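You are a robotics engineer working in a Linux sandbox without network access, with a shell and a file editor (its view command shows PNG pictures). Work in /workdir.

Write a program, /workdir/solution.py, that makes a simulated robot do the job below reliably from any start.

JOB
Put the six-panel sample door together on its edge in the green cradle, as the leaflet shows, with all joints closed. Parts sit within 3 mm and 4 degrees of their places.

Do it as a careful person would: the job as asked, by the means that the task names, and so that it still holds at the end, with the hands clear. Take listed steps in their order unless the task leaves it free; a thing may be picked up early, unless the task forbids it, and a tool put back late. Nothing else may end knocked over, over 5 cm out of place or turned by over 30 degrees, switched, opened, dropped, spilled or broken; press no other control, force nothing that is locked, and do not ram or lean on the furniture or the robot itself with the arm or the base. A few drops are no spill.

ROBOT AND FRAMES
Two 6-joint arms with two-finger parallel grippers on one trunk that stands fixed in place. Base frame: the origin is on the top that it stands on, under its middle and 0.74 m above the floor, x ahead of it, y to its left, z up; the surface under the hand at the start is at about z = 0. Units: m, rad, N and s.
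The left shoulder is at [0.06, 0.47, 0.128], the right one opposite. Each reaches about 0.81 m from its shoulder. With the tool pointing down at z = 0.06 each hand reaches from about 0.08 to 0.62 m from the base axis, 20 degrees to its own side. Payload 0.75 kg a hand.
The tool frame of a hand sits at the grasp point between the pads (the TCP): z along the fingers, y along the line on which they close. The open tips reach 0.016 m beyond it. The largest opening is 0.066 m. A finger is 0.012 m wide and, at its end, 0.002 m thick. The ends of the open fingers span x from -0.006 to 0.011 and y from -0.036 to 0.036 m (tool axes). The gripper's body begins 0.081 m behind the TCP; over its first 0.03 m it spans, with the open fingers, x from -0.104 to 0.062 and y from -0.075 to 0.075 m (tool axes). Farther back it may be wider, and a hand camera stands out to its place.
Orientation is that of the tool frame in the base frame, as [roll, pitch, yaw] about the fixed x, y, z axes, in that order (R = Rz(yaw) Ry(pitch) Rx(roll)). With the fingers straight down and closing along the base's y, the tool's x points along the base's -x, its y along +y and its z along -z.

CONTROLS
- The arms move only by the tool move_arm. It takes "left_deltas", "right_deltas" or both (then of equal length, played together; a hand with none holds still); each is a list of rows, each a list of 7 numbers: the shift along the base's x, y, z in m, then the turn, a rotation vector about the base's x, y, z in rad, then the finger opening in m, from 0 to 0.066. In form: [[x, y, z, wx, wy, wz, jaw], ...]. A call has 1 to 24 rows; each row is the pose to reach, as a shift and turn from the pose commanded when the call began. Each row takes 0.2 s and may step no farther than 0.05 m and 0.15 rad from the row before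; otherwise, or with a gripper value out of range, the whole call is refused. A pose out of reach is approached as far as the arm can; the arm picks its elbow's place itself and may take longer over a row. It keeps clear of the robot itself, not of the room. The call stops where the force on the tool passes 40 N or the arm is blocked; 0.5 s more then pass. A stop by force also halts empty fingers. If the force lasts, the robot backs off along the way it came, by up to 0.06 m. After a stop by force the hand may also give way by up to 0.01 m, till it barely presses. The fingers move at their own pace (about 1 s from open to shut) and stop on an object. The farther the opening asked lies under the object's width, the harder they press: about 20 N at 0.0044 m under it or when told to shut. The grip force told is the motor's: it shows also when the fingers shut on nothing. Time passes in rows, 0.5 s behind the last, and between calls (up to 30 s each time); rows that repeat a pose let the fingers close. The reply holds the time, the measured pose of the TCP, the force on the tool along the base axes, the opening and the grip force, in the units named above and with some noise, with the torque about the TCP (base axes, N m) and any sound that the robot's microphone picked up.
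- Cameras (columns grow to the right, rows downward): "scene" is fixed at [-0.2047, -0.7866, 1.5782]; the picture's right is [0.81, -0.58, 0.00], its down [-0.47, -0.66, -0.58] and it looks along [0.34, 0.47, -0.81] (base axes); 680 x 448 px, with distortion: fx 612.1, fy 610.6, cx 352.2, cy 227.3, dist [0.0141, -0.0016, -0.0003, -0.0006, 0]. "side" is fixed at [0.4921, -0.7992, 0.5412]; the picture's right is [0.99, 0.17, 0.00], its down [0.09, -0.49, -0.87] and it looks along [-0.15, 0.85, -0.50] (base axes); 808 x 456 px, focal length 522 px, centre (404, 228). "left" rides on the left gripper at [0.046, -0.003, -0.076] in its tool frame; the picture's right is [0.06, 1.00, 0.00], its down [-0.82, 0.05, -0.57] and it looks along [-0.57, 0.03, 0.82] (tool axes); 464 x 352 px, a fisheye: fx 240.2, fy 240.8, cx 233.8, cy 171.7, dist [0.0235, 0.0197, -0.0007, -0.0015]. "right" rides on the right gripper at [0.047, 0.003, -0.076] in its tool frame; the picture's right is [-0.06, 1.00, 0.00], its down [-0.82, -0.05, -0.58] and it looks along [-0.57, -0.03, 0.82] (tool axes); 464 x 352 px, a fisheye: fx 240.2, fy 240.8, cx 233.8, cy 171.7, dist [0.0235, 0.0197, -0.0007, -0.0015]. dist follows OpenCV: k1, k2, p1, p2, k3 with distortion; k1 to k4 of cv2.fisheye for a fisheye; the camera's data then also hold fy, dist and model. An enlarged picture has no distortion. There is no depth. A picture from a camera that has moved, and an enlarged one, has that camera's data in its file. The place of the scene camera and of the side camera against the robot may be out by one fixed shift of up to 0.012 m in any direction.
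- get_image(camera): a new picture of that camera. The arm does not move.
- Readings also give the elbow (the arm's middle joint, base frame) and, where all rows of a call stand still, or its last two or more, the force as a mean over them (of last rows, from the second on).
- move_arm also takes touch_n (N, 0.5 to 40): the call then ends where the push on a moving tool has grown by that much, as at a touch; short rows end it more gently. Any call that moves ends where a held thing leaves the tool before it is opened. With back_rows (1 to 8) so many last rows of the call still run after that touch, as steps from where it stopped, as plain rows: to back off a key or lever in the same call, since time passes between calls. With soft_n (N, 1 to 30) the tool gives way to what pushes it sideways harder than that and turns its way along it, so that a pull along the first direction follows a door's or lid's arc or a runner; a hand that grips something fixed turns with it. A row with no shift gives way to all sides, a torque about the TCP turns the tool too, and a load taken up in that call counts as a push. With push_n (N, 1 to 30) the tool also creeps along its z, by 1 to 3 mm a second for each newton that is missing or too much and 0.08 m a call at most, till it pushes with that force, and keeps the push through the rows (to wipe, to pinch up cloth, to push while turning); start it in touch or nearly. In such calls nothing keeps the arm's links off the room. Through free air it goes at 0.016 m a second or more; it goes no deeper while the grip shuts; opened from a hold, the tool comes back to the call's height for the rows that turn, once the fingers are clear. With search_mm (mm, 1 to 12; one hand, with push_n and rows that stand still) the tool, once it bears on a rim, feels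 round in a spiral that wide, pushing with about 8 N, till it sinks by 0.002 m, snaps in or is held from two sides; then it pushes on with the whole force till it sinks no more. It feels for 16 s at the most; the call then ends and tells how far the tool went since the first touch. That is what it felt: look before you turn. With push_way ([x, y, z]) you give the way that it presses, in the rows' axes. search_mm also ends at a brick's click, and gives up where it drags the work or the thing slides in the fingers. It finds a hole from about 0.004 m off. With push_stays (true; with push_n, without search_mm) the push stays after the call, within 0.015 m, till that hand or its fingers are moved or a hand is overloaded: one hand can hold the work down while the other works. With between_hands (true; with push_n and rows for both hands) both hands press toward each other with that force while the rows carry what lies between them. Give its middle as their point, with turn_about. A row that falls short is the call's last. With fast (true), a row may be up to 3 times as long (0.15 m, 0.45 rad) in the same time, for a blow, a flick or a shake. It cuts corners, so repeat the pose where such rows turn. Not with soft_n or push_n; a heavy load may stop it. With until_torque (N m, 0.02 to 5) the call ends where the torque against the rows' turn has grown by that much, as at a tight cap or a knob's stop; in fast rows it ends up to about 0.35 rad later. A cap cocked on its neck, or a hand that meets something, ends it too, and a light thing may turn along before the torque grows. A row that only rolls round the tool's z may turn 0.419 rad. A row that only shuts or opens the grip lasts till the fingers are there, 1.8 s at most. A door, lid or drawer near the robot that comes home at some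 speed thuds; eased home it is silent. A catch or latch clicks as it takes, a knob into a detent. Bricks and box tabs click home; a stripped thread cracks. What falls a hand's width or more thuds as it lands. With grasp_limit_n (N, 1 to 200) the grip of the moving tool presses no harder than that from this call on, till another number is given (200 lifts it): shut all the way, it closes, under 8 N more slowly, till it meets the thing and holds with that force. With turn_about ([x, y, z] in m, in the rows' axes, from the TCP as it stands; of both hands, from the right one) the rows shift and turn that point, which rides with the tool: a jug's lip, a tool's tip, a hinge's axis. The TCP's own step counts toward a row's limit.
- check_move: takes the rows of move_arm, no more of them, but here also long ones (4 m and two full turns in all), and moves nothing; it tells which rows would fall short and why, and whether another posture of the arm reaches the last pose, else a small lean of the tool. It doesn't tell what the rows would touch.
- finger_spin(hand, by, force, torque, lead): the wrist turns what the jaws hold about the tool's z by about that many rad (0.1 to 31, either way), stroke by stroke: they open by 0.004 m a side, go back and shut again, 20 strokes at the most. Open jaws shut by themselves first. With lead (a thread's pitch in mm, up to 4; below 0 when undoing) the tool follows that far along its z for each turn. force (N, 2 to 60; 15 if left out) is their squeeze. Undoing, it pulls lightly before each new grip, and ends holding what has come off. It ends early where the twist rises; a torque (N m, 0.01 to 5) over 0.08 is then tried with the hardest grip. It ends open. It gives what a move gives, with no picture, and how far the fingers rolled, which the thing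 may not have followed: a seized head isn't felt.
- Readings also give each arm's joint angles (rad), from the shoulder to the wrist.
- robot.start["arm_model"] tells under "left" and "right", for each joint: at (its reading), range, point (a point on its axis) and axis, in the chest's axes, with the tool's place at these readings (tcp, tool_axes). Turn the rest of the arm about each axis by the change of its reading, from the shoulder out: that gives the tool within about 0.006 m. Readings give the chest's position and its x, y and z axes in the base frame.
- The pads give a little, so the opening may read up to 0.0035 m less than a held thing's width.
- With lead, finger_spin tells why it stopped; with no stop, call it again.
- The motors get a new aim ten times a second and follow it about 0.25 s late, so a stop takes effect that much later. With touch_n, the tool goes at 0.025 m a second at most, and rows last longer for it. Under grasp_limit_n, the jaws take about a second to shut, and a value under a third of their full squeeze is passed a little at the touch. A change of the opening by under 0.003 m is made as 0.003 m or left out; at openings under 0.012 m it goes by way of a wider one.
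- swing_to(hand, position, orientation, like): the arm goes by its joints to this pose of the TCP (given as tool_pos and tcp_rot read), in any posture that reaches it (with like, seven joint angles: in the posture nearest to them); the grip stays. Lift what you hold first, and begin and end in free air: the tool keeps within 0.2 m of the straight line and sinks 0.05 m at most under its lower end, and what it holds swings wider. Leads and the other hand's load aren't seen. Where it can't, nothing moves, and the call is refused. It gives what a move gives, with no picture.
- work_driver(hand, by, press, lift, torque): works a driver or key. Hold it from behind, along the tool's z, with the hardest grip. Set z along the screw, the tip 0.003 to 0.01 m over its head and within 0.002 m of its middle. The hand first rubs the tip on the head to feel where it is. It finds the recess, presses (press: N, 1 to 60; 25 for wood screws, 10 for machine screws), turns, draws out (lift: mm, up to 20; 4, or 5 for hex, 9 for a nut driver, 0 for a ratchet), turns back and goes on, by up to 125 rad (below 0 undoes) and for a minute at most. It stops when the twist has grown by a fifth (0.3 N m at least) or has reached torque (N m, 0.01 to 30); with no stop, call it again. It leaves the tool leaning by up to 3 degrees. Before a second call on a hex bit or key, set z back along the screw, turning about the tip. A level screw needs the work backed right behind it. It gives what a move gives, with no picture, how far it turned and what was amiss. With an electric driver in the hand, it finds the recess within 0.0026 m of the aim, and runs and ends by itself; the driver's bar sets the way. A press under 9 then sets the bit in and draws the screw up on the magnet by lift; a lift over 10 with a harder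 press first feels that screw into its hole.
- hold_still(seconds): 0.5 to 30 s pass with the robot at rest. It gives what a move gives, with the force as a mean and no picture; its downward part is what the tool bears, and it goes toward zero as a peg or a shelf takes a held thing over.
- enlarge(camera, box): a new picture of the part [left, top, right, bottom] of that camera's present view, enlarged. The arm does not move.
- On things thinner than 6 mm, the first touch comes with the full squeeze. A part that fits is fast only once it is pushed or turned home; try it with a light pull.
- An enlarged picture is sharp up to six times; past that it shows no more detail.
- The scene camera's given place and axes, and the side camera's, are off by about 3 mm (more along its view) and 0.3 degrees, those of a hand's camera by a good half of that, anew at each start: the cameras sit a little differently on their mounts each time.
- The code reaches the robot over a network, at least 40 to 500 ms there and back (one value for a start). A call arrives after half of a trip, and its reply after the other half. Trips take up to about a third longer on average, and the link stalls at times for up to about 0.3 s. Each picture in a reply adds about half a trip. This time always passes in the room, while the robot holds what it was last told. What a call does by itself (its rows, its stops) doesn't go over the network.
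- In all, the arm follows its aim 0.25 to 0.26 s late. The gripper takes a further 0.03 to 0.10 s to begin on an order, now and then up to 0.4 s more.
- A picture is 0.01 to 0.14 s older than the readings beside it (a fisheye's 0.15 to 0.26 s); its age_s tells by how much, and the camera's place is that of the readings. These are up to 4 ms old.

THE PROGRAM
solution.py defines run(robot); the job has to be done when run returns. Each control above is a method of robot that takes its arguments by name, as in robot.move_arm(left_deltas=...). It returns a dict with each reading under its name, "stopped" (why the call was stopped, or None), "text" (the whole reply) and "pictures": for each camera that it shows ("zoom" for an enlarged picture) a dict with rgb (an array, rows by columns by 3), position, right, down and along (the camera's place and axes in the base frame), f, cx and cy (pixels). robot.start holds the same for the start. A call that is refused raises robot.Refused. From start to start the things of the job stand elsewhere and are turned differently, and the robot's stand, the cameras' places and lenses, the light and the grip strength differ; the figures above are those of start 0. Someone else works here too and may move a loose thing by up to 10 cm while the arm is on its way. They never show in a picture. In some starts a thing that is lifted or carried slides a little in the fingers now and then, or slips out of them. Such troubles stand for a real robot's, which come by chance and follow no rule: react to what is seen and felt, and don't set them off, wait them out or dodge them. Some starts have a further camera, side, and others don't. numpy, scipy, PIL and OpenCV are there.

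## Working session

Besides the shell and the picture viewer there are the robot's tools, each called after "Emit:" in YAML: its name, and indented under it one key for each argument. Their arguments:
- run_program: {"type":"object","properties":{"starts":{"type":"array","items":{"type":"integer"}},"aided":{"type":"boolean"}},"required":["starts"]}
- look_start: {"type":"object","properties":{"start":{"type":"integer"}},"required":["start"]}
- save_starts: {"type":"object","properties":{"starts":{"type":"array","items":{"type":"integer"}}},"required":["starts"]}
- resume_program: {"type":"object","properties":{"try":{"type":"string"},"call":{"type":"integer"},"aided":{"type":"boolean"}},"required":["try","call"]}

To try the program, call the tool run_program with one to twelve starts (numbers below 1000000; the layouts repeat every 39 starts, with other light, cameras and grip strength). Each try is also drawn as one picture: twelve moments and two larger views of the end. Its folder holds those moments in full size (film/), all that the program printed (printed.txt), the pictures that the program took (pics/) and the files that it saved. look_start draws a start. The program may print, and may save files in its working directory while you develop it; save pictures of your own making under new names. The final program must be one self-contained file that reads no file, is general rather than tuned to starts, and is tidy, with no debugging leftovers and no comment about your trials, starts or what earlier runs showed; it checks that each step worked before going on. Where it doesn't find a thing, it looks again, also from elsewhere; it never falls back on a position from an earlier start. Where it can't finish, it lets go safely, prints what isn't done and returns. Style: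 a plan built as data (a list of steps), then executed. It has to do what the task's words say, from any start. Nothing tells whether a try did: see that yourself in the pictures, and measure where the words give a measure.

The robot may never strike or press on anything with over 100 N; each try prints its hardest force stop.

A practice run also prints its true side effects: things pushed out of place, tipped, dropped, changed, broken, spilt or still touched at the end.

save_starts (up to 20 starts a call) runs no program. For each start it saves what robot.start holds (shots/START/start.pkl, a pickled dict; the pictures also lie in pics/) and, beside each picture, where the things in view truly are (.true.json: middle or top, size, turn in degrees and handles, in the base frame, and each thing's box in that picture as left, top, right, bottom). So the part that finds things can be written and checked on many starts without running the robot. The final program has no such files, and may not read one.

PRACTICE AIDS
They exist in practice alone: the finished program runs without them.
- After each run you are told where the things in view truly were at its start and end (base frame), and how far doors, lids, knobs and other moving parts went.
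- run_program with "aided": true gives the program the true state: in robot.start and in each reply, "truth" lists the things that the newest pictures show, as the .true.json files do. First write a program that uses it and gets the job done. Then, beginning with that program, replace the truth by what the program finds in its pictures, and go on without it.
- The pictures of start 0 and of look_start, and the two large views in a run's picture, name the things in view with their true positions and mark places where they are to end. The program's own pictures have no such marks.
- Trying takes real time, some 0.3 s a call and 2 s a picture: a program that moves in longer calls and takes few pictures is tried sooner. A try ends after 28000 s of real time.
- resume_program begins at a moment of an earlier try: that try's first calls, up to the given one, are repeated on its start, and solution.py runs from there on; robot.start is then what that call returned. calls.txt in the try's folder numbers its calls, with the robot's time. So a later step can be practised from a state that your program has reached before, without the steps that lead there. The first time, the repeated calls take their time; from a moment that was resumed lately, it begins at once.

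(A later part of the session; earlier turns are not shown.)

```bash
cd /workdir; cat src/20_kin.py src/50_arm.py src/60_space.py
```

```text
# ---------------------------------------------------------------- kinematics

JOINTS = [0, 1, 3, 4, 5, 6]          # the third of the seven readings is no joint
JOINT_AXES = np.array([EZ, EY, EY, EZ, EY, EZ])     # with the arm stretched upward


def joint_motions(axes, points, angles):
    """How each link has moved when the joints have turned by these angles (any leading axes)."""
    angles = np.asarray(angles)
    frame, frames = np.eye(4), []
    for i, (axis, point) in enumerate(zip(axes, points)):
        k, angle = skew(axis), angles[..., i, None, None]
        step = np.broadcast_to(np.eye(4), angles.shape[:-1] + (4, 4)).copy()
        step[..., :3, :3] += np.sin(angle) * k + (1 - np.cos(angle)) * (k @ k)
        step[..., :3, 3] = point - step[..., :3, :3] @ point
        frame = frame @ step
        frames.append(frame)
    return frames


class Chain:
    """One arm as its motors know it: waist, shoulder and elbow in a plane, then a spherical wrist."""

    def __init__(self, start, hand):
        model = start["arm_model"][hand]
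        axes, points, at, self.range = (np.array(model[key])[JOINTS] for key in ("axis", "point", "at", "range"))
        self.shoulder = points[1] + start["chest position"]
        upper = carry(joint_motions(unit(axes), points, -at)[1], points[2]) - points[1]
        self.upper, self.kink = np.hypot(upper[0], upper[2]), np.arctan2(upper[0], upper[2])
        self.fore, self.hand = np.linalg.norm([points[4] - points[2], model["tcp"] - points[4]], axis=1)
        elbow = self.shoulder + upper * [1, 0, 1]
        self.points = np.array([self.shoulder] * 2 + [elbow] + [elbow + self.fore * EZ] * 3)
        self.home = pose(self.points[-1] + self.hand * EZ)

    def links(self, angles):
        """The poses of the upper arm, the forearm and the tool."""
        motions = joint_motions(JOINT_AXES, self.points, angles)
        return motions[1] @ pose(self.shoulder), motions[2] @ pose(self.shoulder), motions[5] @ self.home

    def tool(self, angles):
        return self.links(angles)[2]

    def twists(self, angles):
        """Columns: each joint's twist about the base origin."""
        motions = np.array(joint_motions(JOINT_AXES, self.points, angles))
        axes = (motions[:, :3, :3] @ JOINT_AXES[..., None])[..., 0]
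        points = (motions[:, :3, :3] @ self.points[..., None])[..., 0] + motions[:, :3, 3]
        return np.vstack([np.cross(points, axes).T, axes.T])

    def torques(self, angles, load):
        """What the joints have to bear, from the weights (N) at the elbow, the wrist and the tool."""
        motions = joint_motions(JOINT_AXES, self.points, angles[..., None, :] + 1e-6 * np.eye(7, 6))
        weights = (1, self.points[2], 5.2), (2, self.points[4], 5.65), (5, self.home[:3, 3], 2.5 + load)
        energy = sum(weight * motions[link][..., 2, :] @ np.r_[point, 1] for link, point, weight in weights)
        return (energy[..., :6] - energy[..., 6:]) / 1e-6

    def solve(self, tools):
        """Joint angles for a stack of poses (elbow up, wrist bent forward), and the reach to spare in m."""
        tools = np.asarray(tools)
        wrist = tools[..., :3, 3] - self.hand * tools[..., :3, 2] - self.shoulder
        waist = np.arctan2(wrist[..., 1], wrist[..., 0])
        length = np.linalg.norm(wrist, axis=-1)
        lean = np.arctan2(np.hypot(wrist[..., 0], wrist[..., 1]), wrist[..., 2])
        a, b = self.upper, self.fore
        shoulder = lean - np.arccos(np.clip((a * a + length ** 2 - b * b) / (2 * a * length), -1, 1)) - self.kink
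        pitch = lean + np.arccos(np.clip((b * b + length ** 2 - a * a) / (2 * b * length), -1, 1))
        cw, sw, cp, sp = np.cos(waist), np.sin(waist), np.cos(pitch), np.sin(pitch)
        forearm = np.stack([np.stack([cw * cp, sw * cp, -sp], -1), np.stack([-sw, cw, 0 * cw], -1),
                            np.stack([cw * sp, sw * sp, cp], -1)], -2)
        rest = forearm @ tools[..., :3, :3]
        return np.stack([waist, shoulder, pitch - shoulder, np.arctan2(rest[..., 1, 2], rest[..., 0, 2]),
                         np.arccos(np.clip(rest[..., 2, 2], -1, 1)),
                         np.arctan2(rest[..., 2, 1], -rest[..., 2, 0])], -1), a + b - length

    def strain(self, angles, spare, reserve=0.0):
        """The cost of postures: it grows toward the ends of joints and reach and toward a straight wrist."""
        room = np.minimum(angles - self.range[:, 0], self.range[:, 1] - angles).min(-1)
        bend, roll = angles[..., 4], angles[..., 5]
        housing = 0.104 * np.maximum(-np.cos(roll), 0) + 0.026 * np.abs(np.sin(roll))   # stands out toward the forearm
        slack = np.stack([room - 0.08, (spare - 0.010) * 8, bend - 0.25,
                          np.pi / 2 + np.arctan2(0.05, housing) - np.arcsin(0.035 / np.hypot(0.05, housing)) - bend])
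        return np.where(slack.min(0) > reserve, np.exp(-np.maximum(slack, 0) / 0.2).sum(0), np.inf)


# ---------------------------------------------------------------- moving an arm

WIDE = 0.066
WHOLE_VIEW = (72, 10, 392, 260)


class Softness:
    """How far beyond its place a joint has to be aimed: by its sag to bear the weight, and by its play to move.

    Both follow from the load. A Kalman filter learns an offset of each sag and a factor of each play.
    """
    STIFFNESS = np.array([43, 240, 240, 65, 115, 30])       # N m per rad
    FRICTION = np.array([4.5, 2.2, 3.5, 1.0, 2.1, 4.7]) * 1e-3
    PRIOR = np.r_[np.full(6, 1.5e-3), np.full(6, 0.12)]

    def __init__(self, chain):
        self.chain, self.learnt, self.cov = chain, np.zeros(12), np.diag(self.PRIOR ** 2)

    def at(self, angles, load):
        sag = self.chain.torques(angles, load) / self.STIFFNESS
        return sag + self.learnt[:6], (self.FRICTION + 0.5 * np.abs(sag)) * (1 + self.learnt[6:])

    def travel(self, far):
        kept = np.exp(-far / np.repeat([1.5, 30], 6))
        self.learnt = self.learnt * kept
        self.cov = self.cov * np.outer(kept, kept) + np.diag(self.PRIOR ** 2 * (1 - kept ** 2))

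    def learn(self, angles, load, aim, way):
        """Takes in where the joints came to rest that were driven toward an aim in free air."""
        sag, play = self.at(angles, load)
        driven = np.abs(way) == 1
        twists = adjoint(pose(-self.chain.tool(angles)[:3, 3])) @ self.chain.twists(angles)
        noise = np.linalg.solve(twists, np.diag(spread(0.35, 0.08)))[driven]
        gain, miss = np.c_[np.eye(6), np.diag(way * play)][driven], (aim - angles - sag - way * play)[driven]
        total = gain @ self.cov @ gain.T + noise @ noise.T + np.eye(len(miss)) * 0.7e-3 ** 2
        total *= max(1, miss @ np.linalg.solve(total, miss) / 10)
        kalman = self.cov @ gain.T @ np.linalg.inv(total)
        self.learnt, self.cov = self.learnt + kalman @ miss, self.cov - kalman @ gain @ self.cov


class Arm:
    """Moves one arm by its readings, making up for sag and friction, and takes its camera's pictures."""

    def __init__(self, robot, belief, hand):
        self.robot, self.belief, self.hand, self.chain = robot, belief, hand, belief.chain[hand]
        self.softness = Softness(self.chain)
        self.command = shifted(self.chain.tool(self.angles + self.softness.at(self.angles, 0)[0]), -1.7 * MM * EZ)
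        self.jaw = WIDE
        self.fisheye = {key: value for key, value in robot.start["pictures"][hand].items() if key != "rgb"}

    @property
    def load(self):
        held = self.belief.held_by(self.hand)
        return held.shape.weight if held else 0

    @property
    def angles(self):
        return self.belief.angles[self.hand]

    @property
    def tool(self):
        return self.belief.tool(self.hand)

    @property
    def opening(self):
        return self.belief.opening[self.hand]

    def send(self, aims, **options):
        """Plays rows of commanded tool poses. Tells why the robot stopped, if it did."""
        for first in range(0, len(aims), 24):
            rows = [[*map(float, gap(aim, self.command)), float(self.jaw)] for aim in aims[first:first + 24]]
            reply = self.robot.move_arm(**{self.hand + "_deltas": rows}, **options)
            self.command = aims[first + len(rows) - 1]
            for hand in HANDS:
                self.belief.note_tool(hand, read_tool(reply, hand))
            self.belief.opening[self.hand] = reply[self.hand + "_gripper_width"]
            if reply["stopped"]:
                self.command = read_tool(reply, self.hand)
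                if "held thing" in reply["stopped"] and self.belief.held_by(self.hand):
                    raise Lost(self.belief.held_by(self.hand))
                return reply["stopped"]
        return None

    def follow(self, path, pace=1.0, free=True, **options):
        """Drives the readings through these joint angles. In free air it learns from where they end."""
        path = np.vstack([self.angles, path])
        self.softness.travel(np.linalg.norm(path[-1] - path[0]))
        sag, play = self.softness.at(path, self.load)
        way = np.sign(np.diff(path, axis=0)) * np.minimum(np.abs(path[1:] - path[0]) / 1e-3, 1)
        aims, relaxed = path + sag + np.vstack([way[:1], way]) * play, self.chain.solve(self.command)[0]
        if pace < 1:        # take up the play first, so that all joints start together
            rows = np.vstack([self.paced(np.array([relaxed, aims[0]]), 1), self.paced(aims, pace)])
        else:
            rows = self.paced(np.vstack([relaxed, aims[1:]]), pace)
        rows = np.vstack([rows, [aims[-1]] * 3, path[-1] + sag[-1]])    # at last the joints relax, or they would creep on
        stopped = self.send(self.chain.tool(rows), **options)
        if free and not stopped:
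            self.softness.learn(self.angles, self.load, aims[-1], way[-1])
        return stopped

    def paced(self, aims, pace):
        """Rows along a path of joint angles, with a gentle start and end."""
        fine = np.vstack([np.linspace(a, b, 6)[1:] for a, b in zip(aims, aims[1:])] + [aims[-1:]])
        fine = np.vstack([aims[:1], fine])
        tools = self.chain.tool(fine)
        turns = Rotation.from_matrix(tools[1:, :3, :3] @ tools[:-1, :3, :3].transpose(0, 2, 1)).magnitude()
        steps = np.max([np.linalg.norm(np.diff(tools[:, :3, 3], axis=0), axis=1) / 0.042, turns / 0.135,
                        np.abs(np.diff(fine, axis=0)).max(1) / 0.18], axis=0)
        along = np.r_[0, np.cumsum(steps / pace + 1e-9)]
        count = int(np.ceil(along[-1] + 0.6))
        speed = np.ones(count)
        speed[[0, -1]] = 0.7
        marks = np.cumsum(speed) / speed.sum() * along[-1]
        return np.array([np.interp(marks, along, column) for column in fine.T]).T

    def line(self, goal):
        """The readings along a straight line to a true pose of the tool."""
        start = self.tool
        way = gap(goal, start)
        count = 1 + int(max(np.linalg.norm(way[:3]) / 0.008, np.linalg.norm(way[3:]) / 0.05))
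        return self.belief.solve(self.hand, np.array([moved(start, way * (i + 1) / count) for i in range(count)]))[0]

    def slide(self, goal, pace=0.4, **options):
        return self.follow(self.line(goal), pace, **options)

    def settle(self, goal, within, focus=np.eye(4), tries=3):
        """Brings a frame that rides with the tool to within these shifts and turns (base axes) of its goal."""
        for attempt in range(tries + 1):
            miss = gap(goal @ focus, self.tool @ focus) / within
            size = np.linalg.norm(miss)
            if size < 1 or attempt == tries:
                return size
            twists = self.chain.twists(self.angles + self.belief.error(self.hand, Belief.OFFSETS))
            gain = adjoint(pose(-(self.tool @ focus)[:3, 3])) @ twists / within[:, None]
            reluctance = np.diag(self.softness.at(self.angles, self.load)[1] / 1e-4 / size)        # sticky joints are moved least
            step = np.linalg.solve(gain.T @ gain + reluctance ** 2, gain.T @ miss)
            if self.follow([self.angles + step]):
                return np.inf

    def set_jaw(self, opening):
        self.jaw = float(np.clip(opening, 0, WIDE))
        return self.send([self.command])

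    def picture(self, points=None):
        """A picture of the whole view, or enlarged on some points in the base frame."""
        box = WHOLE_VIEW
        if points is not None:
            pixels = lens_pixels(self.fisheye, carry(inverse(self.belief.camera(self.hand)), points))
            middle = np.clip((pixels.min(0) + pixels.max(0)) / 2, 40, [424, 312])
            half = np.clip(np.ptp(pixels, axis=0).max() / 2 + 8, 38, 150)
            box = np.clip(np.r_[middle - half, middle + half], 0, [464, 352] * 2)
        return Picture(self.hand, self.robot.enlarge(camera=self.hand, box=[int(edge) for edge in box])["pictures"]["zoom"])


# ---------------------------------------------------------------- free space, routes and viewpoints

def other(hand):
    return HANDS[1 - HANDS.index(hand)]


class Space:
    """What one arm has to keep clear of."""

    def __init__(self, belief, hand, without=(), also=(), other_arm=True):
        self.belief, self.hand = belief, hand
        groups = [STAND, WALLS.at(pose(belief.corner)), *also]
        groups += [FOOT.at(pose(chain.shoulder)) for chain in belief.chain.values()]
        groups += [thing.shape.boxes.at(belief.frame(thing)) for thing in belief.things
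                   if thing not in without and thing.holder != hand and (other_arm or not thing.holder)]
        if other_arm:
            groups.append(self.body(other(hand), belief.angles[other(hand)], belief.opening[other(hand)]))
        self.boxes = Boxes.join(groups)

    def body(self, hand, angles, opening, load=None):
        """An arm's boxes at some readings; the load's boxes are given in the tool's axes."""
        upper, fore, tool = self.belief.links(hand, angles)
        gripper = hand_boxes(opening) if load is None else Boxes.join([hand_boxes(opening), load])
        return Boxes.join([UPPER_ARM.boxes.at(upper), FOREARM.boxes.at(fore), gripper.at(tool)])

    def avoid(self, hand, postures):
        """Keeps clear of the other arm in these postures too."""
        bodies = [self.body(hand, angles, self.belief.opening[hand]) for angles in postures]
        self.boxes = Boxes.join([self.boxes] + bodies)

    def clearance(self, angles, opening, load=None):
        return self.body(self.hand, angles, opening, load).clearance(self.boxes)

    def present(self, angles):
        """The clearance with the jaws and the load as they are now."""
        held = self.belief.held_by(self.hand)
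        return self.clearance(angles, self.belief.opening[self.hand], held and held.shape.boxes.at(held.frame))

    def stopovers(self, ends):
        """Postures that a route may lead through: above its ends, drawn back from them, and at random."""
        belief, random = self.belief, self.belief.random
        inward = belief.chain[self.hand].shoulder * [1, 1, 0]
        tools = [shifted(tool, up * EZ + back * unit(inward - tool[:3, 3] * [1, 1, 0]) - out * tool[:3, 2])
                 for tool in belief.tool(self.hand, ends)
                 for up, back, out in itertools.product((0, 0.05, 0.11, 0.19), (0, 0.1), (0, 0.06))][1:]
        angles, strain = belief.solve(self.hand, np.array(tools))
        share = random.random((120, 6))
        scattered = share * ends[0] + (1 - share) * ends[1] + random.normal(0, 0.3, (120, 6)) - [0, 0.2, 0, 0, 0, 0]
        angles = np.vstack([angles[np.isfinite(strain)], scattered])
        return angles[np.isfinite(belief.solve(self.hand, belief.tool(self.hand, angles))[1]) & (angles[:, 4] > 0.25)]

    def route(self, goal, margin=0.025):
        """Corners of a free way through joint space, from a road map whose edges are checked as needed."""
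        ends = np.array([self.belief.angles[self.hand], goal])
        allowed = self.present(ends) - 1.5 * MM
        nodes = self.stopovers(ends)
        nodes = np.vstack([ends, nodes[self.present(nodes) > np.minimum(margin, allowed.max() + 0.01)]])
        lengths = np.linalg.norm((nodes[:, None] - nodes) * [1, 1, 1, 0.5, 0.6, 0.4], axis=2) + 0.2
        checked = set()
        for _ in range(400):
            far, before = dijkstra(lengths, indices=0, return_predecessors=True)
            if not np.isfinite(far[1]):
                break
            way = [1]
            while way[0]:
                way.insert(0, before[way[0]])
            for a, b in set(zip(way, way[1:])) - checked:
                path = np.linspace(nodes[a], nodes[b], 3 + int(np.abs(nodes[a] - nodes[b]).max() / 0.035))
                need = (allowed + 0.04 * np.linalg.norm(path[:, None] - ends, axis=2)).min(1)
                if (self.present(path) < np.minimum(margin, need)).any():
                    lengths[a, b] = lengths[b, a] = np.inf
                    break
                checked.add((a, b))
            else:
                return nodes[way[1:]]
        if margin > 0.015:
            return self.route(goal, 0.012)
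        raise NoWay(f"the {self.hand} arm has no free way")

    def viewpoints(self, points, way, within=25, far=(0.17, 0.30)):
        """Postures, the best first, in which the camera sees these points, looking about this way."""
        belief, random, count = self.belief, self.belief.random, 1500
        aside = random.normal(0, within * DEG, (count, 3))
        along = unit(unit(np.asarray(way, float)) + aside)
        distance = random.uniform(*far, count)
        side = unit(np.cross(along, random.normal(size=(count, 3))))
        tools = np.tile(np.eye(4), (count, 1, 1))
        tools[:, :3, :3] = np.stack([np.cross(side, along), side, along], axis=2) @ turn(12 * DEG * EY)
        lens = belief.lens(self.hand)[:3, 3]
        eyes = points.mean(0) - distance[:, None] * along
        tools[:, :3, 3] = eyes - tools[:, :3, :3] @ lens
        angles, cost = belief.solve(self.hand, tools)
        cost += 0.5 * (aside ** 2).sum(1) / (within * DEG) ** 2 + 10 * distance
        cost += 0.4 * np.linalg.norm(angles - belief.angles[self.hand], axis=1)
        best = np.argsort(cost)[:min(200, np.isfinite(cost).sum())]
        best = best[self.present(angles[best]) > 0.028][:25] if len(best) else best
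        bodies = [(thing.shape, belief.frame(thing)) for thing in belief.things]
        bodies += belief.robot_bodies(other(self.hand), False)
        for index in best:
            depth = cast_scene(bodies, eyes[index], points - eyes[index])[0]
            cost[index] += 6 * np.mean((1 - depth) * distance[index] > 0.025)
        return angles[best[np.argsort(cost[best])]]
```

```bash
cd /workdir; cat src/70_search.py src/80_plan.py
```

```text
# ---------------------------------------------------------------- finding things on the table

CELL = 3 * MM
MAP_X, MAP_Y = np.arange(-0.03, 0.86, CELL), np.arange(-0.70, 0.70, CELL)
HALF_TURNS = [np.eye(4), spin(EZ, 180), spin(EX, 180), spin(EY, 180)]
ALIKE = {"stile": HALF_TURNS[:2], "end rail": HALF_TURNS[::2]}      # turns that change nothing; all four if not listed
FLAT, UPRIGHT = [spin(EX, -90)], [np.eye(4)]
RESTING = {"stile": FLAT + UPRIGHT + [spin(EX, 180)], "rail": FLAT + [spin(EY, 90), spin(EY, -90)],
           "muntin": UPRIGHT + FLAT, "panel": FLAT}


def family(kind):
    return kind.split()[-1]


def alike(kind):
    return ALIKE.get(kind, HALF_TURNS)


class View:
    """A picture kept with the readings that go with it, and what its colours suggest."""

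    def __init__(self, belief, picture):
        self.picture, self.angles, self.opening = picture, dict(belief.angles), dict(belief.opening)
        logs = np.log(cv2.resize(picture.rgb, None, fx=0.5, fy=0.5, interpolation=cv2.INTER_AREA))
        self.lit = (logs.max(2) > np.log(62)).astype(np.float32)
        grey = (self.lit > 0) & (np.abs(logs[..., 0] - logs[..., 2]) < 0.35) & (logs[..., 1] < logs[..., ::2].mean(2))
        red, green, blue = np.moveaxis(logs - np.median(logs[grey] if grey.any() else logs[0], axis=0), 2, 0)
        glare = ramp(logs[..., 0], np.log(240), np.log(252))
        self.signs = {"wood": ramp(red - blue + 0.15 * glare, 0.3, 0.5) * ramp(red - green + 0.25 * glare, 0.06, 0.14),
                      "green": ramp(green - (red + blue) / 2, 0.13, 0.22),
                      "paper": ramp(red + 2 * (red - blue), 0.1, 0.4) * ramp(blue, -0.05, 0.05),
                      "wall": np.clip(green - (red + blue) / 2, 0, 0.1)}

    def recall(self, belief):
        """Sets a belief's arms to where they were when the picture was taken."""
        belief.set_arms(self.angles, self.opening)
        return belief


def ramp(value, low, high):
    return np.clip((value - low) / (high - low), 0, 1)


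@dataclass
class Guess:
    kind: str
    frame: np.ndarray
    doubt: np.ndarray
    panels: tuple = ()      # in the slots of a rest

    def add_to(self, belief):
        thing = belief.add(self.kind, self.frame, self.doubt)
        for kind, slot in zip(self.panels, SLOTS):
            panel = belief.add(kind, self.frame, np.zeros(6))
            belief.put(panel, thing, pose([0, slot * MM, 0.042]), spread((2, 0.6, 0.3), (2, 0.3, 0.4)))
        return thing


class Search:
    """Finds what some views show and the belief does not hold yet."""

    def __init__(self, belief, views):
        self.belief, self.views = belief, views

    def review(self):
        """Takes all views in again."""
        angles, opening = dict(self.belief.angles), self.belief.opening
        for view in self.views:
            view.recall(self.belief).see(view.picture)
        self.belief.set_arms(angles, opening)

    def chart(self, sign, height):
        """A map of how much the views show a sign at some height where no known body hides the spot."""
        cells = np.stack([*np.meshgrid(MAP_X, MAP_Y, indexing="ij"), np.full((len(MAP_X), len(MAP_Y)), height)], 2)
        total, weight = np.zeros((2, *cells.shape[:2]))
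        for view in self.views:
            then, picture = view.recall(self.belief.copy()), view.picture
            camera = then.camera(picture.hand)
            pixels = np.stack(np.meshgrid(*[np.arange(2, size, 5) for size in picture.size]), 2)
            rays = picture.rays(pixels.reshape(-1, 2)) @ camera[:3, :3].T
            bare = cast_scene(then.bodies(picture.hand), camera[:3, 3], rays)[1].reshape(pixels.shape[:2]) < 0
            bare = cv2.resize(cv2.erode(bare.astype(np.float32), np.ones((3, 3))), view.lit.shape[::-1]) * view.lit
            local = carry(inverse(camera), cells)
            local[..., 2] = np.maximum(local[..., 2], 1e-4)
            where = np.clip(picture.project(local) / 2 - 0.25, -9, 999).astype(np.float32)
            worth = cv2.remap(bare, where, None, cv2.INTER_LINEAR)
            worth *= (camera[2, 3] * 0.3 / ((cells - camera[:3, 3]) ** 2).sum(2)) ** 2
            total += worth * cv2.remap(view.signs[sign], where, None, cv2.INTER_LINEAR)
            weight += worth
        return (total / (weight + 0.01)).astype(np.float32), weight

    @staticmethod
    def match(chart, inside, around, yaws):
        """The best place for boxes inside which a map is high and around which it is low: (score, pose)."""
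        reach = int(np.linalg.norm(np.abs(around.frames[:, :2, 3]) + around.half.max(1)[:, None], axis=1).max() / CELL) + 2
        best = (-1.0, np.eye(4))
        for yaw in yaws:
            masks = np.zeros((2, 2 * reach + 1, 2 * reach + 1), np.uint8)
            for mask, boxes in zip(masks, (inside, around)):
                for frame, half in zip(boxes.frames, boxes.half):
                    corners = carry(spin(EZ, yaw) @ frame, block(*half))[:, 1::-1] / CELL + reach
                    cv2.fillConvexPoly(mask, cv2.convexHull(np.round(corners * 16).astype(np.int32)), 1, shift=4)
            masks[1][masks[0] > 0] = 0
            scores = cv2.filter2D(chart, -1, masks[0] / masks[0].sum() - masks[1] / masks[1].sum(),
                                  borderType=cv2.BORDER_CONSTANT)
            i, j = np.unravel_index(scores.argmax(), scores.shape)
            if scores[i, j] > best[0]:
                best = (scores[i, j], pose([MAP_X[i], MAP_Y[j], 0]) @ spin(EZ, yaw))
        return best

    def footprint(self, chart, kind, resting=np.eye(4), step=5):
        """The best match of a kind of thing that rests on the table this way up: (score, pose)."""
        shape = SHAPES[kind]
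        resting = shifted(resting, -carry(resting, shape.corners)[:, 2].min() * EZ)
        boxes = shape.boxes.at(resting)
        score, frame = self.match(chart, Boxes(boxes.frames, boxes.half + 2 * MM),
                                  Boxes(boxes.frames, boxes.half + 14 * MM), np.arange(0, 180, step))
        return score, frame @ resting

    @staticmethod
    def wipe(chart, kind, frame):
        corners = carry(frame, SHAPES[kind].corners + np.sign(SHAPES[kind].corners) * 5 * MM)
        cells = np.round((corners[:, 1::-1] - [MAP_Y[0], MAP_X[0]]) / CELL).astype(np.int32)
        cv2.fillConvexPoly(chart, cv2.convexHull(cells), 0)

    def best_views(self, point, count):
        def size(view):
            camera = view.recall(self.belief.copy()).camera(view.picture.hand)
            local = carry(inverse(camera), point)
            share = view.picture.project(local) / view.picture.size
            inside = local[2] > 0 and 0.03 < share.min() and share.max() < 0.97
            return inside * (1 if share[1] < 0.5 else 0.6) / np.linalg.norm(local)
        return sorted(self.views, key=size, reverse=True)[:count]

    def choose(self, guesses, count=4):
        """Adds the guess that the views bear out best, if they bear out any."""
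        views, most, best = self.best_views(guesses[0].frame[:3, 3], count), 0.0, None
        for guess in guesses:
            trial, evidence = self.belief.copy(), 0.0
            thing = guess.add_to(trial)
            wanted = range(len(self.belief.things), len(trial.things))
            for view in views:
                fit = view.recall(trial).fit(view.picture, wanted)
                if fit and max(fit.support.values(), default=0) > 0.4:
                    trial.apply(fit.change)
                    trial.cov = fit.cov
            for view in views:
                fit = view.recall(trial).fit(view.picture, wanted)
                evidence += fit.score - np.where(fit.edges.mixed, 0.25, 0.14).sum() if fit else 0
            if evidence > most:
                most, best = evidence, replace(guess, frame=thing.frame)
        return best and best.add_to(self.belief)

    def cradle(self):
        score, frame = self.footprint(self.chart("green", 0.012)[0], "cradle", step=3)
        if score > 0.2:
            if frame[1, 0] > 0:     # its x points to the right
                frame = frame @ spin(EZ, 180)
            self.belief.add("cradle", frame, spread((15, 15, 0.1), (0.03, 0.03, 4)))

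    def leaflet(self):
        chart = self.chart("paper", 0.002)[0]
        score, frame = self.match(chart, Boxes.around([block(208, (0, 10), 1)]),
                                  Boxes.around([block(225, (-14, 10), 1)]), np.arange(-150, -29, 2))
        if score > 0.2:
            self.belief.add("leaflet", frame @ pose([0, 0.097, 0]), spread((6, 10, 1), (1, 0.3, 1.5)))

    def walls(self):
        chart, weight = self.chart("wall", 0.0)
        for axis, marks, low in ((0, MAP_X, 0.72), (1, MAP_Y, 0.56)):
            profile = (chart * weight).sum(1 - axis) / (weight.sum(1 - axis) + 1e-6)
            rise = np.convolve(profile, [1] * 4 + [0] + [-1] * 4, "same") / 4 * (marks > low)
            if rise.max() > 0.01:
                self.belief.corner[axis] = marks[rise.argmax()] - 3 * MM

    def rests(self, chart):
        """Finds the panel rests and what stands in each of their slots."""
        while self.lacking(["rest"]):
            score, frame = self.footprint(chart, "rest")
            if score < 0.4:
                return
            self.wipe(chart, "rest", frame)
            self.choose([Guess("rest", frame @ spin(EZ, yaw), spread((4, 4, 0.1), (0.1, 0.1, 3)), panels) for yaw in (0, 90)
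                         for panels in set(itertools.permutations(["small panel", "large panel", "large panel"]))])

    def parts(self, chart, kinds, any_way_up):
        """Finds the lacking parts of one family and wipes them off the map."""
        untried = chart.copy()
        doubt = spread((4, 4, 5), (8, 8, 6)) if any_way_up else spread((3, 3, 0.1), (0.1, 0.1, 4))
        ways = list(itertools.product(kinds, RESTING[family(kinds[0])][:None if any_way_up else 1]))

        def matches(chart):
            return [(*self.footprint(chart, kind, resting, 2 if kind == "stile" else 6), kind) for kind, resting in ways]

        for _ in range(8):
            if not self.lacking(kinds):
                return
            best, place, kind = max(matches(untried), key=lambda match: match[0])
            if best < 0.4:
                return
            near = np.hypot(MAP_X[:, None] - place[0, 3], MAP_Y - place[1, 3]) < SHAPES[kind].high.max() + 0.05
            guesses = [Guess(kind, frame, doubt) for score, frame, kind in matches(untried * near) if score > 0.5 * best]
            if thing := self.choose(guesses):
                self.wipe(chart, thing.kind, thing.frame)
                self.wipe(untried, thing.kind, thing.frame)
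                if sum(other.kind == thing.kind for other in self.belief.things) > STOCK[thing.kind]:
                    self.belief.remove(thing)
            self.wipe(untried, kind, place)

    def lacking(self, kinds):
        return [kind for kind in kinds if sum(thing.kind == kind for thing in self.belief.things) < STOCK[kind]]

    def large_things(self):
        for kind, find in (("cradle", self.cradle), ("leaflet", self.leaflet)):
            if self.lacking([kind]):
                find()
                self.review()
        if self.lacking(["rest"]):
            self.rests(self.chart("wood", 0.011)[0])
        self.families(["stile", "rail"], False)

    def families(self, names, any_way_up):
        groups = [[kind for kind in STOCK if family(kind) == name] for name in names]
        if self.lacking(sum(groups, [])):
            chart = self.chart("wood", 0.011)[0]
            for kinds in groups:
                self.parts(chart, kinds, any_way_up)
            self.review()

    def spots(self):
        """Where the views show wood that nothing accounts for, the largest spots first."""
        wood = cv2.morphologyEx((self.chart("wood", 0.011)[0] > 0.5).astype(np.uint8), cv2.MORPH_OPEN, np.ones((4, 4)))
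        _, _, stats, middles = cv2.connectedComponentsWithStats(wood)
        return [[MAP_X[0], MAP_Y[0]] + middles[i, ::-1] * CELL for i in 1 + np.argsort(-stats[1:, cv2.CC_STAT_AREA])]


STOCK = {"cradle": 1, "leaflet": 1, "rest": 2, "stile": 2, "end rail": 2, "middle rail": 2,
         "long muntin": 2, "short muntin": 1, "large panel": 4, "small panel": 2}


# ---------------------------------------------------------------- grips and hand-overs

JAW_ROOM = 12 * MM                      # jaws open by this much more than a part is wide
BACK = 0.045                            # a hand comes in and leaves along its axis by this much
HAND_OVER_COST = 4.0
GRIP = np.dtype([("frame", float, (4, 4)), ("width", float), ("cost", float)])

# The flat faces of a part (half sizes, mm), how far from its middle it may be held, and the axes that jaws close along.
FACES = {"stile": ((200, 10, 16), 30, (1, 2)),
         "end rail": ((18, 10, 63), 50, (0, 1)), "middle rail": ((16, 10, 63), 50, (0, 1)),
         "long muntin": ((51.5, 10, 12), 40, (1, 2)), "short muntin": ((27.5, 10, 12), 40, (1, 2)),
         "large panel": ((40.5, 7, 14), 40, (1,)), "small panel": ((16.5, 7, 14), 40, (1,))}


@functools.cache
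def all_grips(kind):
    """Poses of the tool in a part's axes. It costs to hold with little of the pads or far from the middle."""
    half, lever, axes = FACES[kind]
    half, grips = np.array(half) * MM, []
    pad = np.array(list(itertools.product(np.linspace(-6, 6, 5), [0], np.linspace(-8, 8, 7)))) * MM
    for axis in axes:
        closing, first = np.eye(3)[axis], np.eye(3)[axis - 1]
        reach = np.minimum(half - 5 * MM, lever * MM) * (1 - closing)
        spots = np.unique(list(itertools.product(*np.linspace(-reach, reach, 5).T)), axis=0)
        for angle, side in itertools.product(range(0, 360, 10), (1, -1)):
            approach = turn(closing * angle * DEG) @ first
            tool = np.c_[np.cross(side * closing, approach), side * closing, approach]
            bare = (np.abs(spots[:, None] + pad @ tool.T) > half).any(2).mean(1)
            costs = 4 * bare + (np.linalg.norm(spots, axis=1) / (lever * MM)) ** 2
            grips += [(pose(spot - tool @ PAD, tool), 2 * half[axis], cost) for spot, cost in zip(spots, costs)]
    grips = np.array(grips, GRIP).view(np.recarray)
    return grips[Boxes.join([PALM.boxes, LENS.boxes]).at(grips.frame).clearance(SHAPES[kind].boxes) > 10 * MM]


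def present_grip(part):
    frame = inverse(part.frame)
    width = 2 * FACES[part.kind][0][np.abs(frame[:3, 1]).argmax()] * MM
    return np.array([(frame, width, 0)], GRIP).view(np.recarray)


def priced(grips, costs):
    """Those of the grips that are possible, with more costs added."""
    grips = grips.copy()
    grips.cost += costs
    return grips[np.isfinite(grips.cost)]


@dataclass(frozen=True)
class Leeway:
    """What a posture has to leave free: room around the hand (m) and at the joints' ends (rad)."""
    room: float
    joints: float


PLANNED, AS_HELD = Leeway(3 * MM, 0.07), Leeway(1.5 * MM, 0.0)      # a grip never comes out quite as planned


def tightness(clearance, least):
    return np.where(clearance > least, 2 * np.exp((least - np.maximum(clearance, least)) / (2.5 * MM)), np.inf)


def drawn_back(tools, by=BACK):
    return tools @ pose(-by * EZ)


@dataclass
class Choice:
    """How to hold a part and, if it has to change hands, where and with which grip the other hand takes it."""
    cost: float
    hand: str = None
    grip: np.record = None
    meeting: np.ndarray = None
    next_grip: np.record = None


class Planner:
    """Finds the cheapest way to get a part to a goal that it enters from above, past some gates."""

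    def __init__(self, belief, part, goal, gates):
        self.belief, self.part, self.goal, self.gates = belief, part, goal, gates
        self.space = {hand: Space(belief, hand, [part], other_arm=False) for hand in HANDS}
        self.onward = functools.cache(self.onward)

    def reach(self, hand, tools, widths, leeway=PLANNED):
        """The strain and the clearance of a hand at some poses, be it open or shut on the part."""
        angles, strain = self.belief.solve(hand, tools, leeway.joints)
        clearance = np.full(len(tools), -1.0)
        for width in np.unique(widths):
            chosen = np.isfinite(strain) & (widths == width)
            if chosen.any():
                clearance[chosen] = np.minimum(*[self.space[hand].clearance(angles[chosen], width + room)
                                                 for room in (0, JAW_ROOM)])
        return strain, clearance

    def picks(self, hand):
        """The grips with which a hand can take the part from where it lies and lift it."""
        grips, frame = all_grips(self.part.kind), self.part.frame
        strain, clearance = self.reach(hand, frame @ grips.frame, grips.width)
        grips = priced(grips, np.where(clearance > 2.2 * MM, strain, np.inf))
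        for up, back, least in ((6 * MM, 0, 2 * MM), (0, BACK, 6 * MM), (BACK, 0, 6 * MM)):
            strain, clearance = self.reach(hand, drawn_back(shifted(frame, up * EZ) @ grips.frame, back), grips.width)
            grips = priced(grips, 0.2 * strain + tightness(clearance, least))
        return grips

    def fits(self, hand, frames, widths, leeway=PLANNED):
        """For each grip the cost of fitting the part with it, and how high above its goal the hand must let go."""
        costs, let_go = np.zeros(len(frames)), np.full(len(frames), np.inf)
        going = np.arange(len(frames))
        entered = max(self.gates.min() - 0.014, 0)
        for rise in np.r_[self.gates.max() + 0.03, np.linspace(entered, 0, 1 + int(np.ceil(entered / 0.004)))]:
            strain, clearance = self.reach(hand, shifted(self.goal, rise * EZ) @ frames[going], widths[going], leeway)
            if rise >= entered:
                costs[going] += 0.7 * strain + 0.5 * tightness(clearance, leeway.room)
            going = going[clearance > leeway.room]
            let_go[going] = rise
        return costs + let_go / 0.02 + (let_go / 0.025) ** 2, let_go

    def best_fits(self, hand, grips, leeway=PLANNED):
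        """For each grip the least cost of fitting the part, the half turn that gives it, and the height to let go at."""
        turns = np.array(alike(self.part.kind))
        costs, let_go = np.stack([self.fits(hand, turned @ grips.frame, grips.width, leeway) for turned in turns], 1)
        best = costs.argmin(0), np.arange(len(grips))
        return costs[best], turns[best[0]], let_go[best]

    def some(self, grips, count):
        """Cheap grips of several sorts."""
        return grips[np.argsort(grips.cost - 0.6 * self.belief.random.gumbel(size=len(grips)))[:count]]

    def onward(self, hand, hand_overs):
        """Grips of a hand, with the cost of fitting the part after so many hand-overs."""
        grips = all_grips(self.part.kind)
        if hand_overs:
            grips = self.some(grips, 60)
            return priced(grips, self.meetings(hand, grips, self.onward(other(hand), hand_overs - 1))[0].min((0, 2), initial=np.inf))
        grips = self.some(priced(grips, self.fits(hand, grips.frame, grips.width)[0]), 24)
        twins = [np.rec.fromarrays([turned @ grips.frame, grips.width, grips.cost], GRIP) for turned in alike(self.part.kind)]
        return np.concatenate(twins).view(np.recarray)

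    def meetings(self, giver, held, taken):
        """The cost of a hand-over and all that follows it, for each pose of the part and each pair of grips."""
        random, count = self.belief.random, 1200
        poses = np.tile(np.eye(4), (count, 1, 1))
        poses[:, :3, :3] = Rotation.from_quat(random.normal(size=(count, 4))).as_matrix()
        poses[:, :3, 3] = random.uniform([0.2, -0.08, 0.17], [0.38, 0.08, 0.33], (count, 3))
        poses = poses[self.part.shape.boxes.at(poses).clearance(self.space[giver].boxes) > 0.035]
        strains = []
        for hand, grips in ((giver, held), (other(giver), taken)):
            tools = poses[:, None] @ grips.frame
            strain = sum(self.belief.solve(hand, drawn_back(tools, back), PLANNED.joints)[1] for back in (0, BACK + 0.02))
            strains.append((0.5 * strain + 2 * np.maximum(tools[..., 2, 2] + 0.3, 0)).astype(np.float32))
        room = np.zeros((len(held), len(taken)))
        for (i, grip), width in itertools.product(enumerate(held), np.unique(taken.width)):
            chosen = taken.width == width
            room[i, chosen] = hand_boxes(width + JAW_ROOM).at(taken.frame[chosen]).clearance(
                hand_boxes(grip.width + JAW_ROOM).at(grip.frame))
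        pairs = HAND_OVER_COST + tightness(room / 2, 3.5 * MM) + taken.cost
        return strains[0][:, :, None] + strains[1][:, None] + pairs.astype(np.float32), poses

    def can_meet(self, giver, meeting, held, taken):
        bodies = []
        for hand, grip in ((giver, held), (other(giver), taken)):
            angles = self.belief.solve(hand, np.array([meeting @ grip.frame, drawn_back(meeting @ grip.frame)]))[0]
            if self.space[hand].clearance(angles, grip.width + JAW_ROOM).min() < 0.025:
                return False
            bodies.append([self.space[hand].body(hand, at, grip.width + JAW_ROOM) for at in angles])
        return min(a.clearance(b)[0] for a, b in itertools.product(*bodies)) > 7 * MM

    def choose(self, hand, grips, best, leeway=PLANNED):
        """The best choice among these grips of a hand, if it beats the best so far."""
        if not len(grips):
            return best
        many = self.some(grips, 200)
        costs = many.cost + self.best_fits(hand, many, leeway)[0]
        if costs.min() < best.cost:
            best = Choice(costs.min(), hand, many[costs.argmin()])
        for hand_overs in (1, 2):
            if best.cost < grips.cost.min() + (HAND_OVER_COST + 2) * hand_overs + 2:
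                break
            held, taken = self.some(grips, 40), self.onward(other(hand), hand_overs - 1)
            costs, poses = self.meetings(hand, held, taken)
            costs += held.cost[:, None].astype(np.float32)
            for _ in range(60 if costs.size else 0):
                m, i, j = np.unravel_index(costs.argmin(), costs.shape)
                if costs[m, i, j] >= best.cost:
                    break
                if self.can_meet(hand, poses[m], held[i], taken[j]):
                    best = Choice(costs[m, i, j], hand, held[i], poses[m], taken[j])
                costs[m] = np.inf
        return best
```

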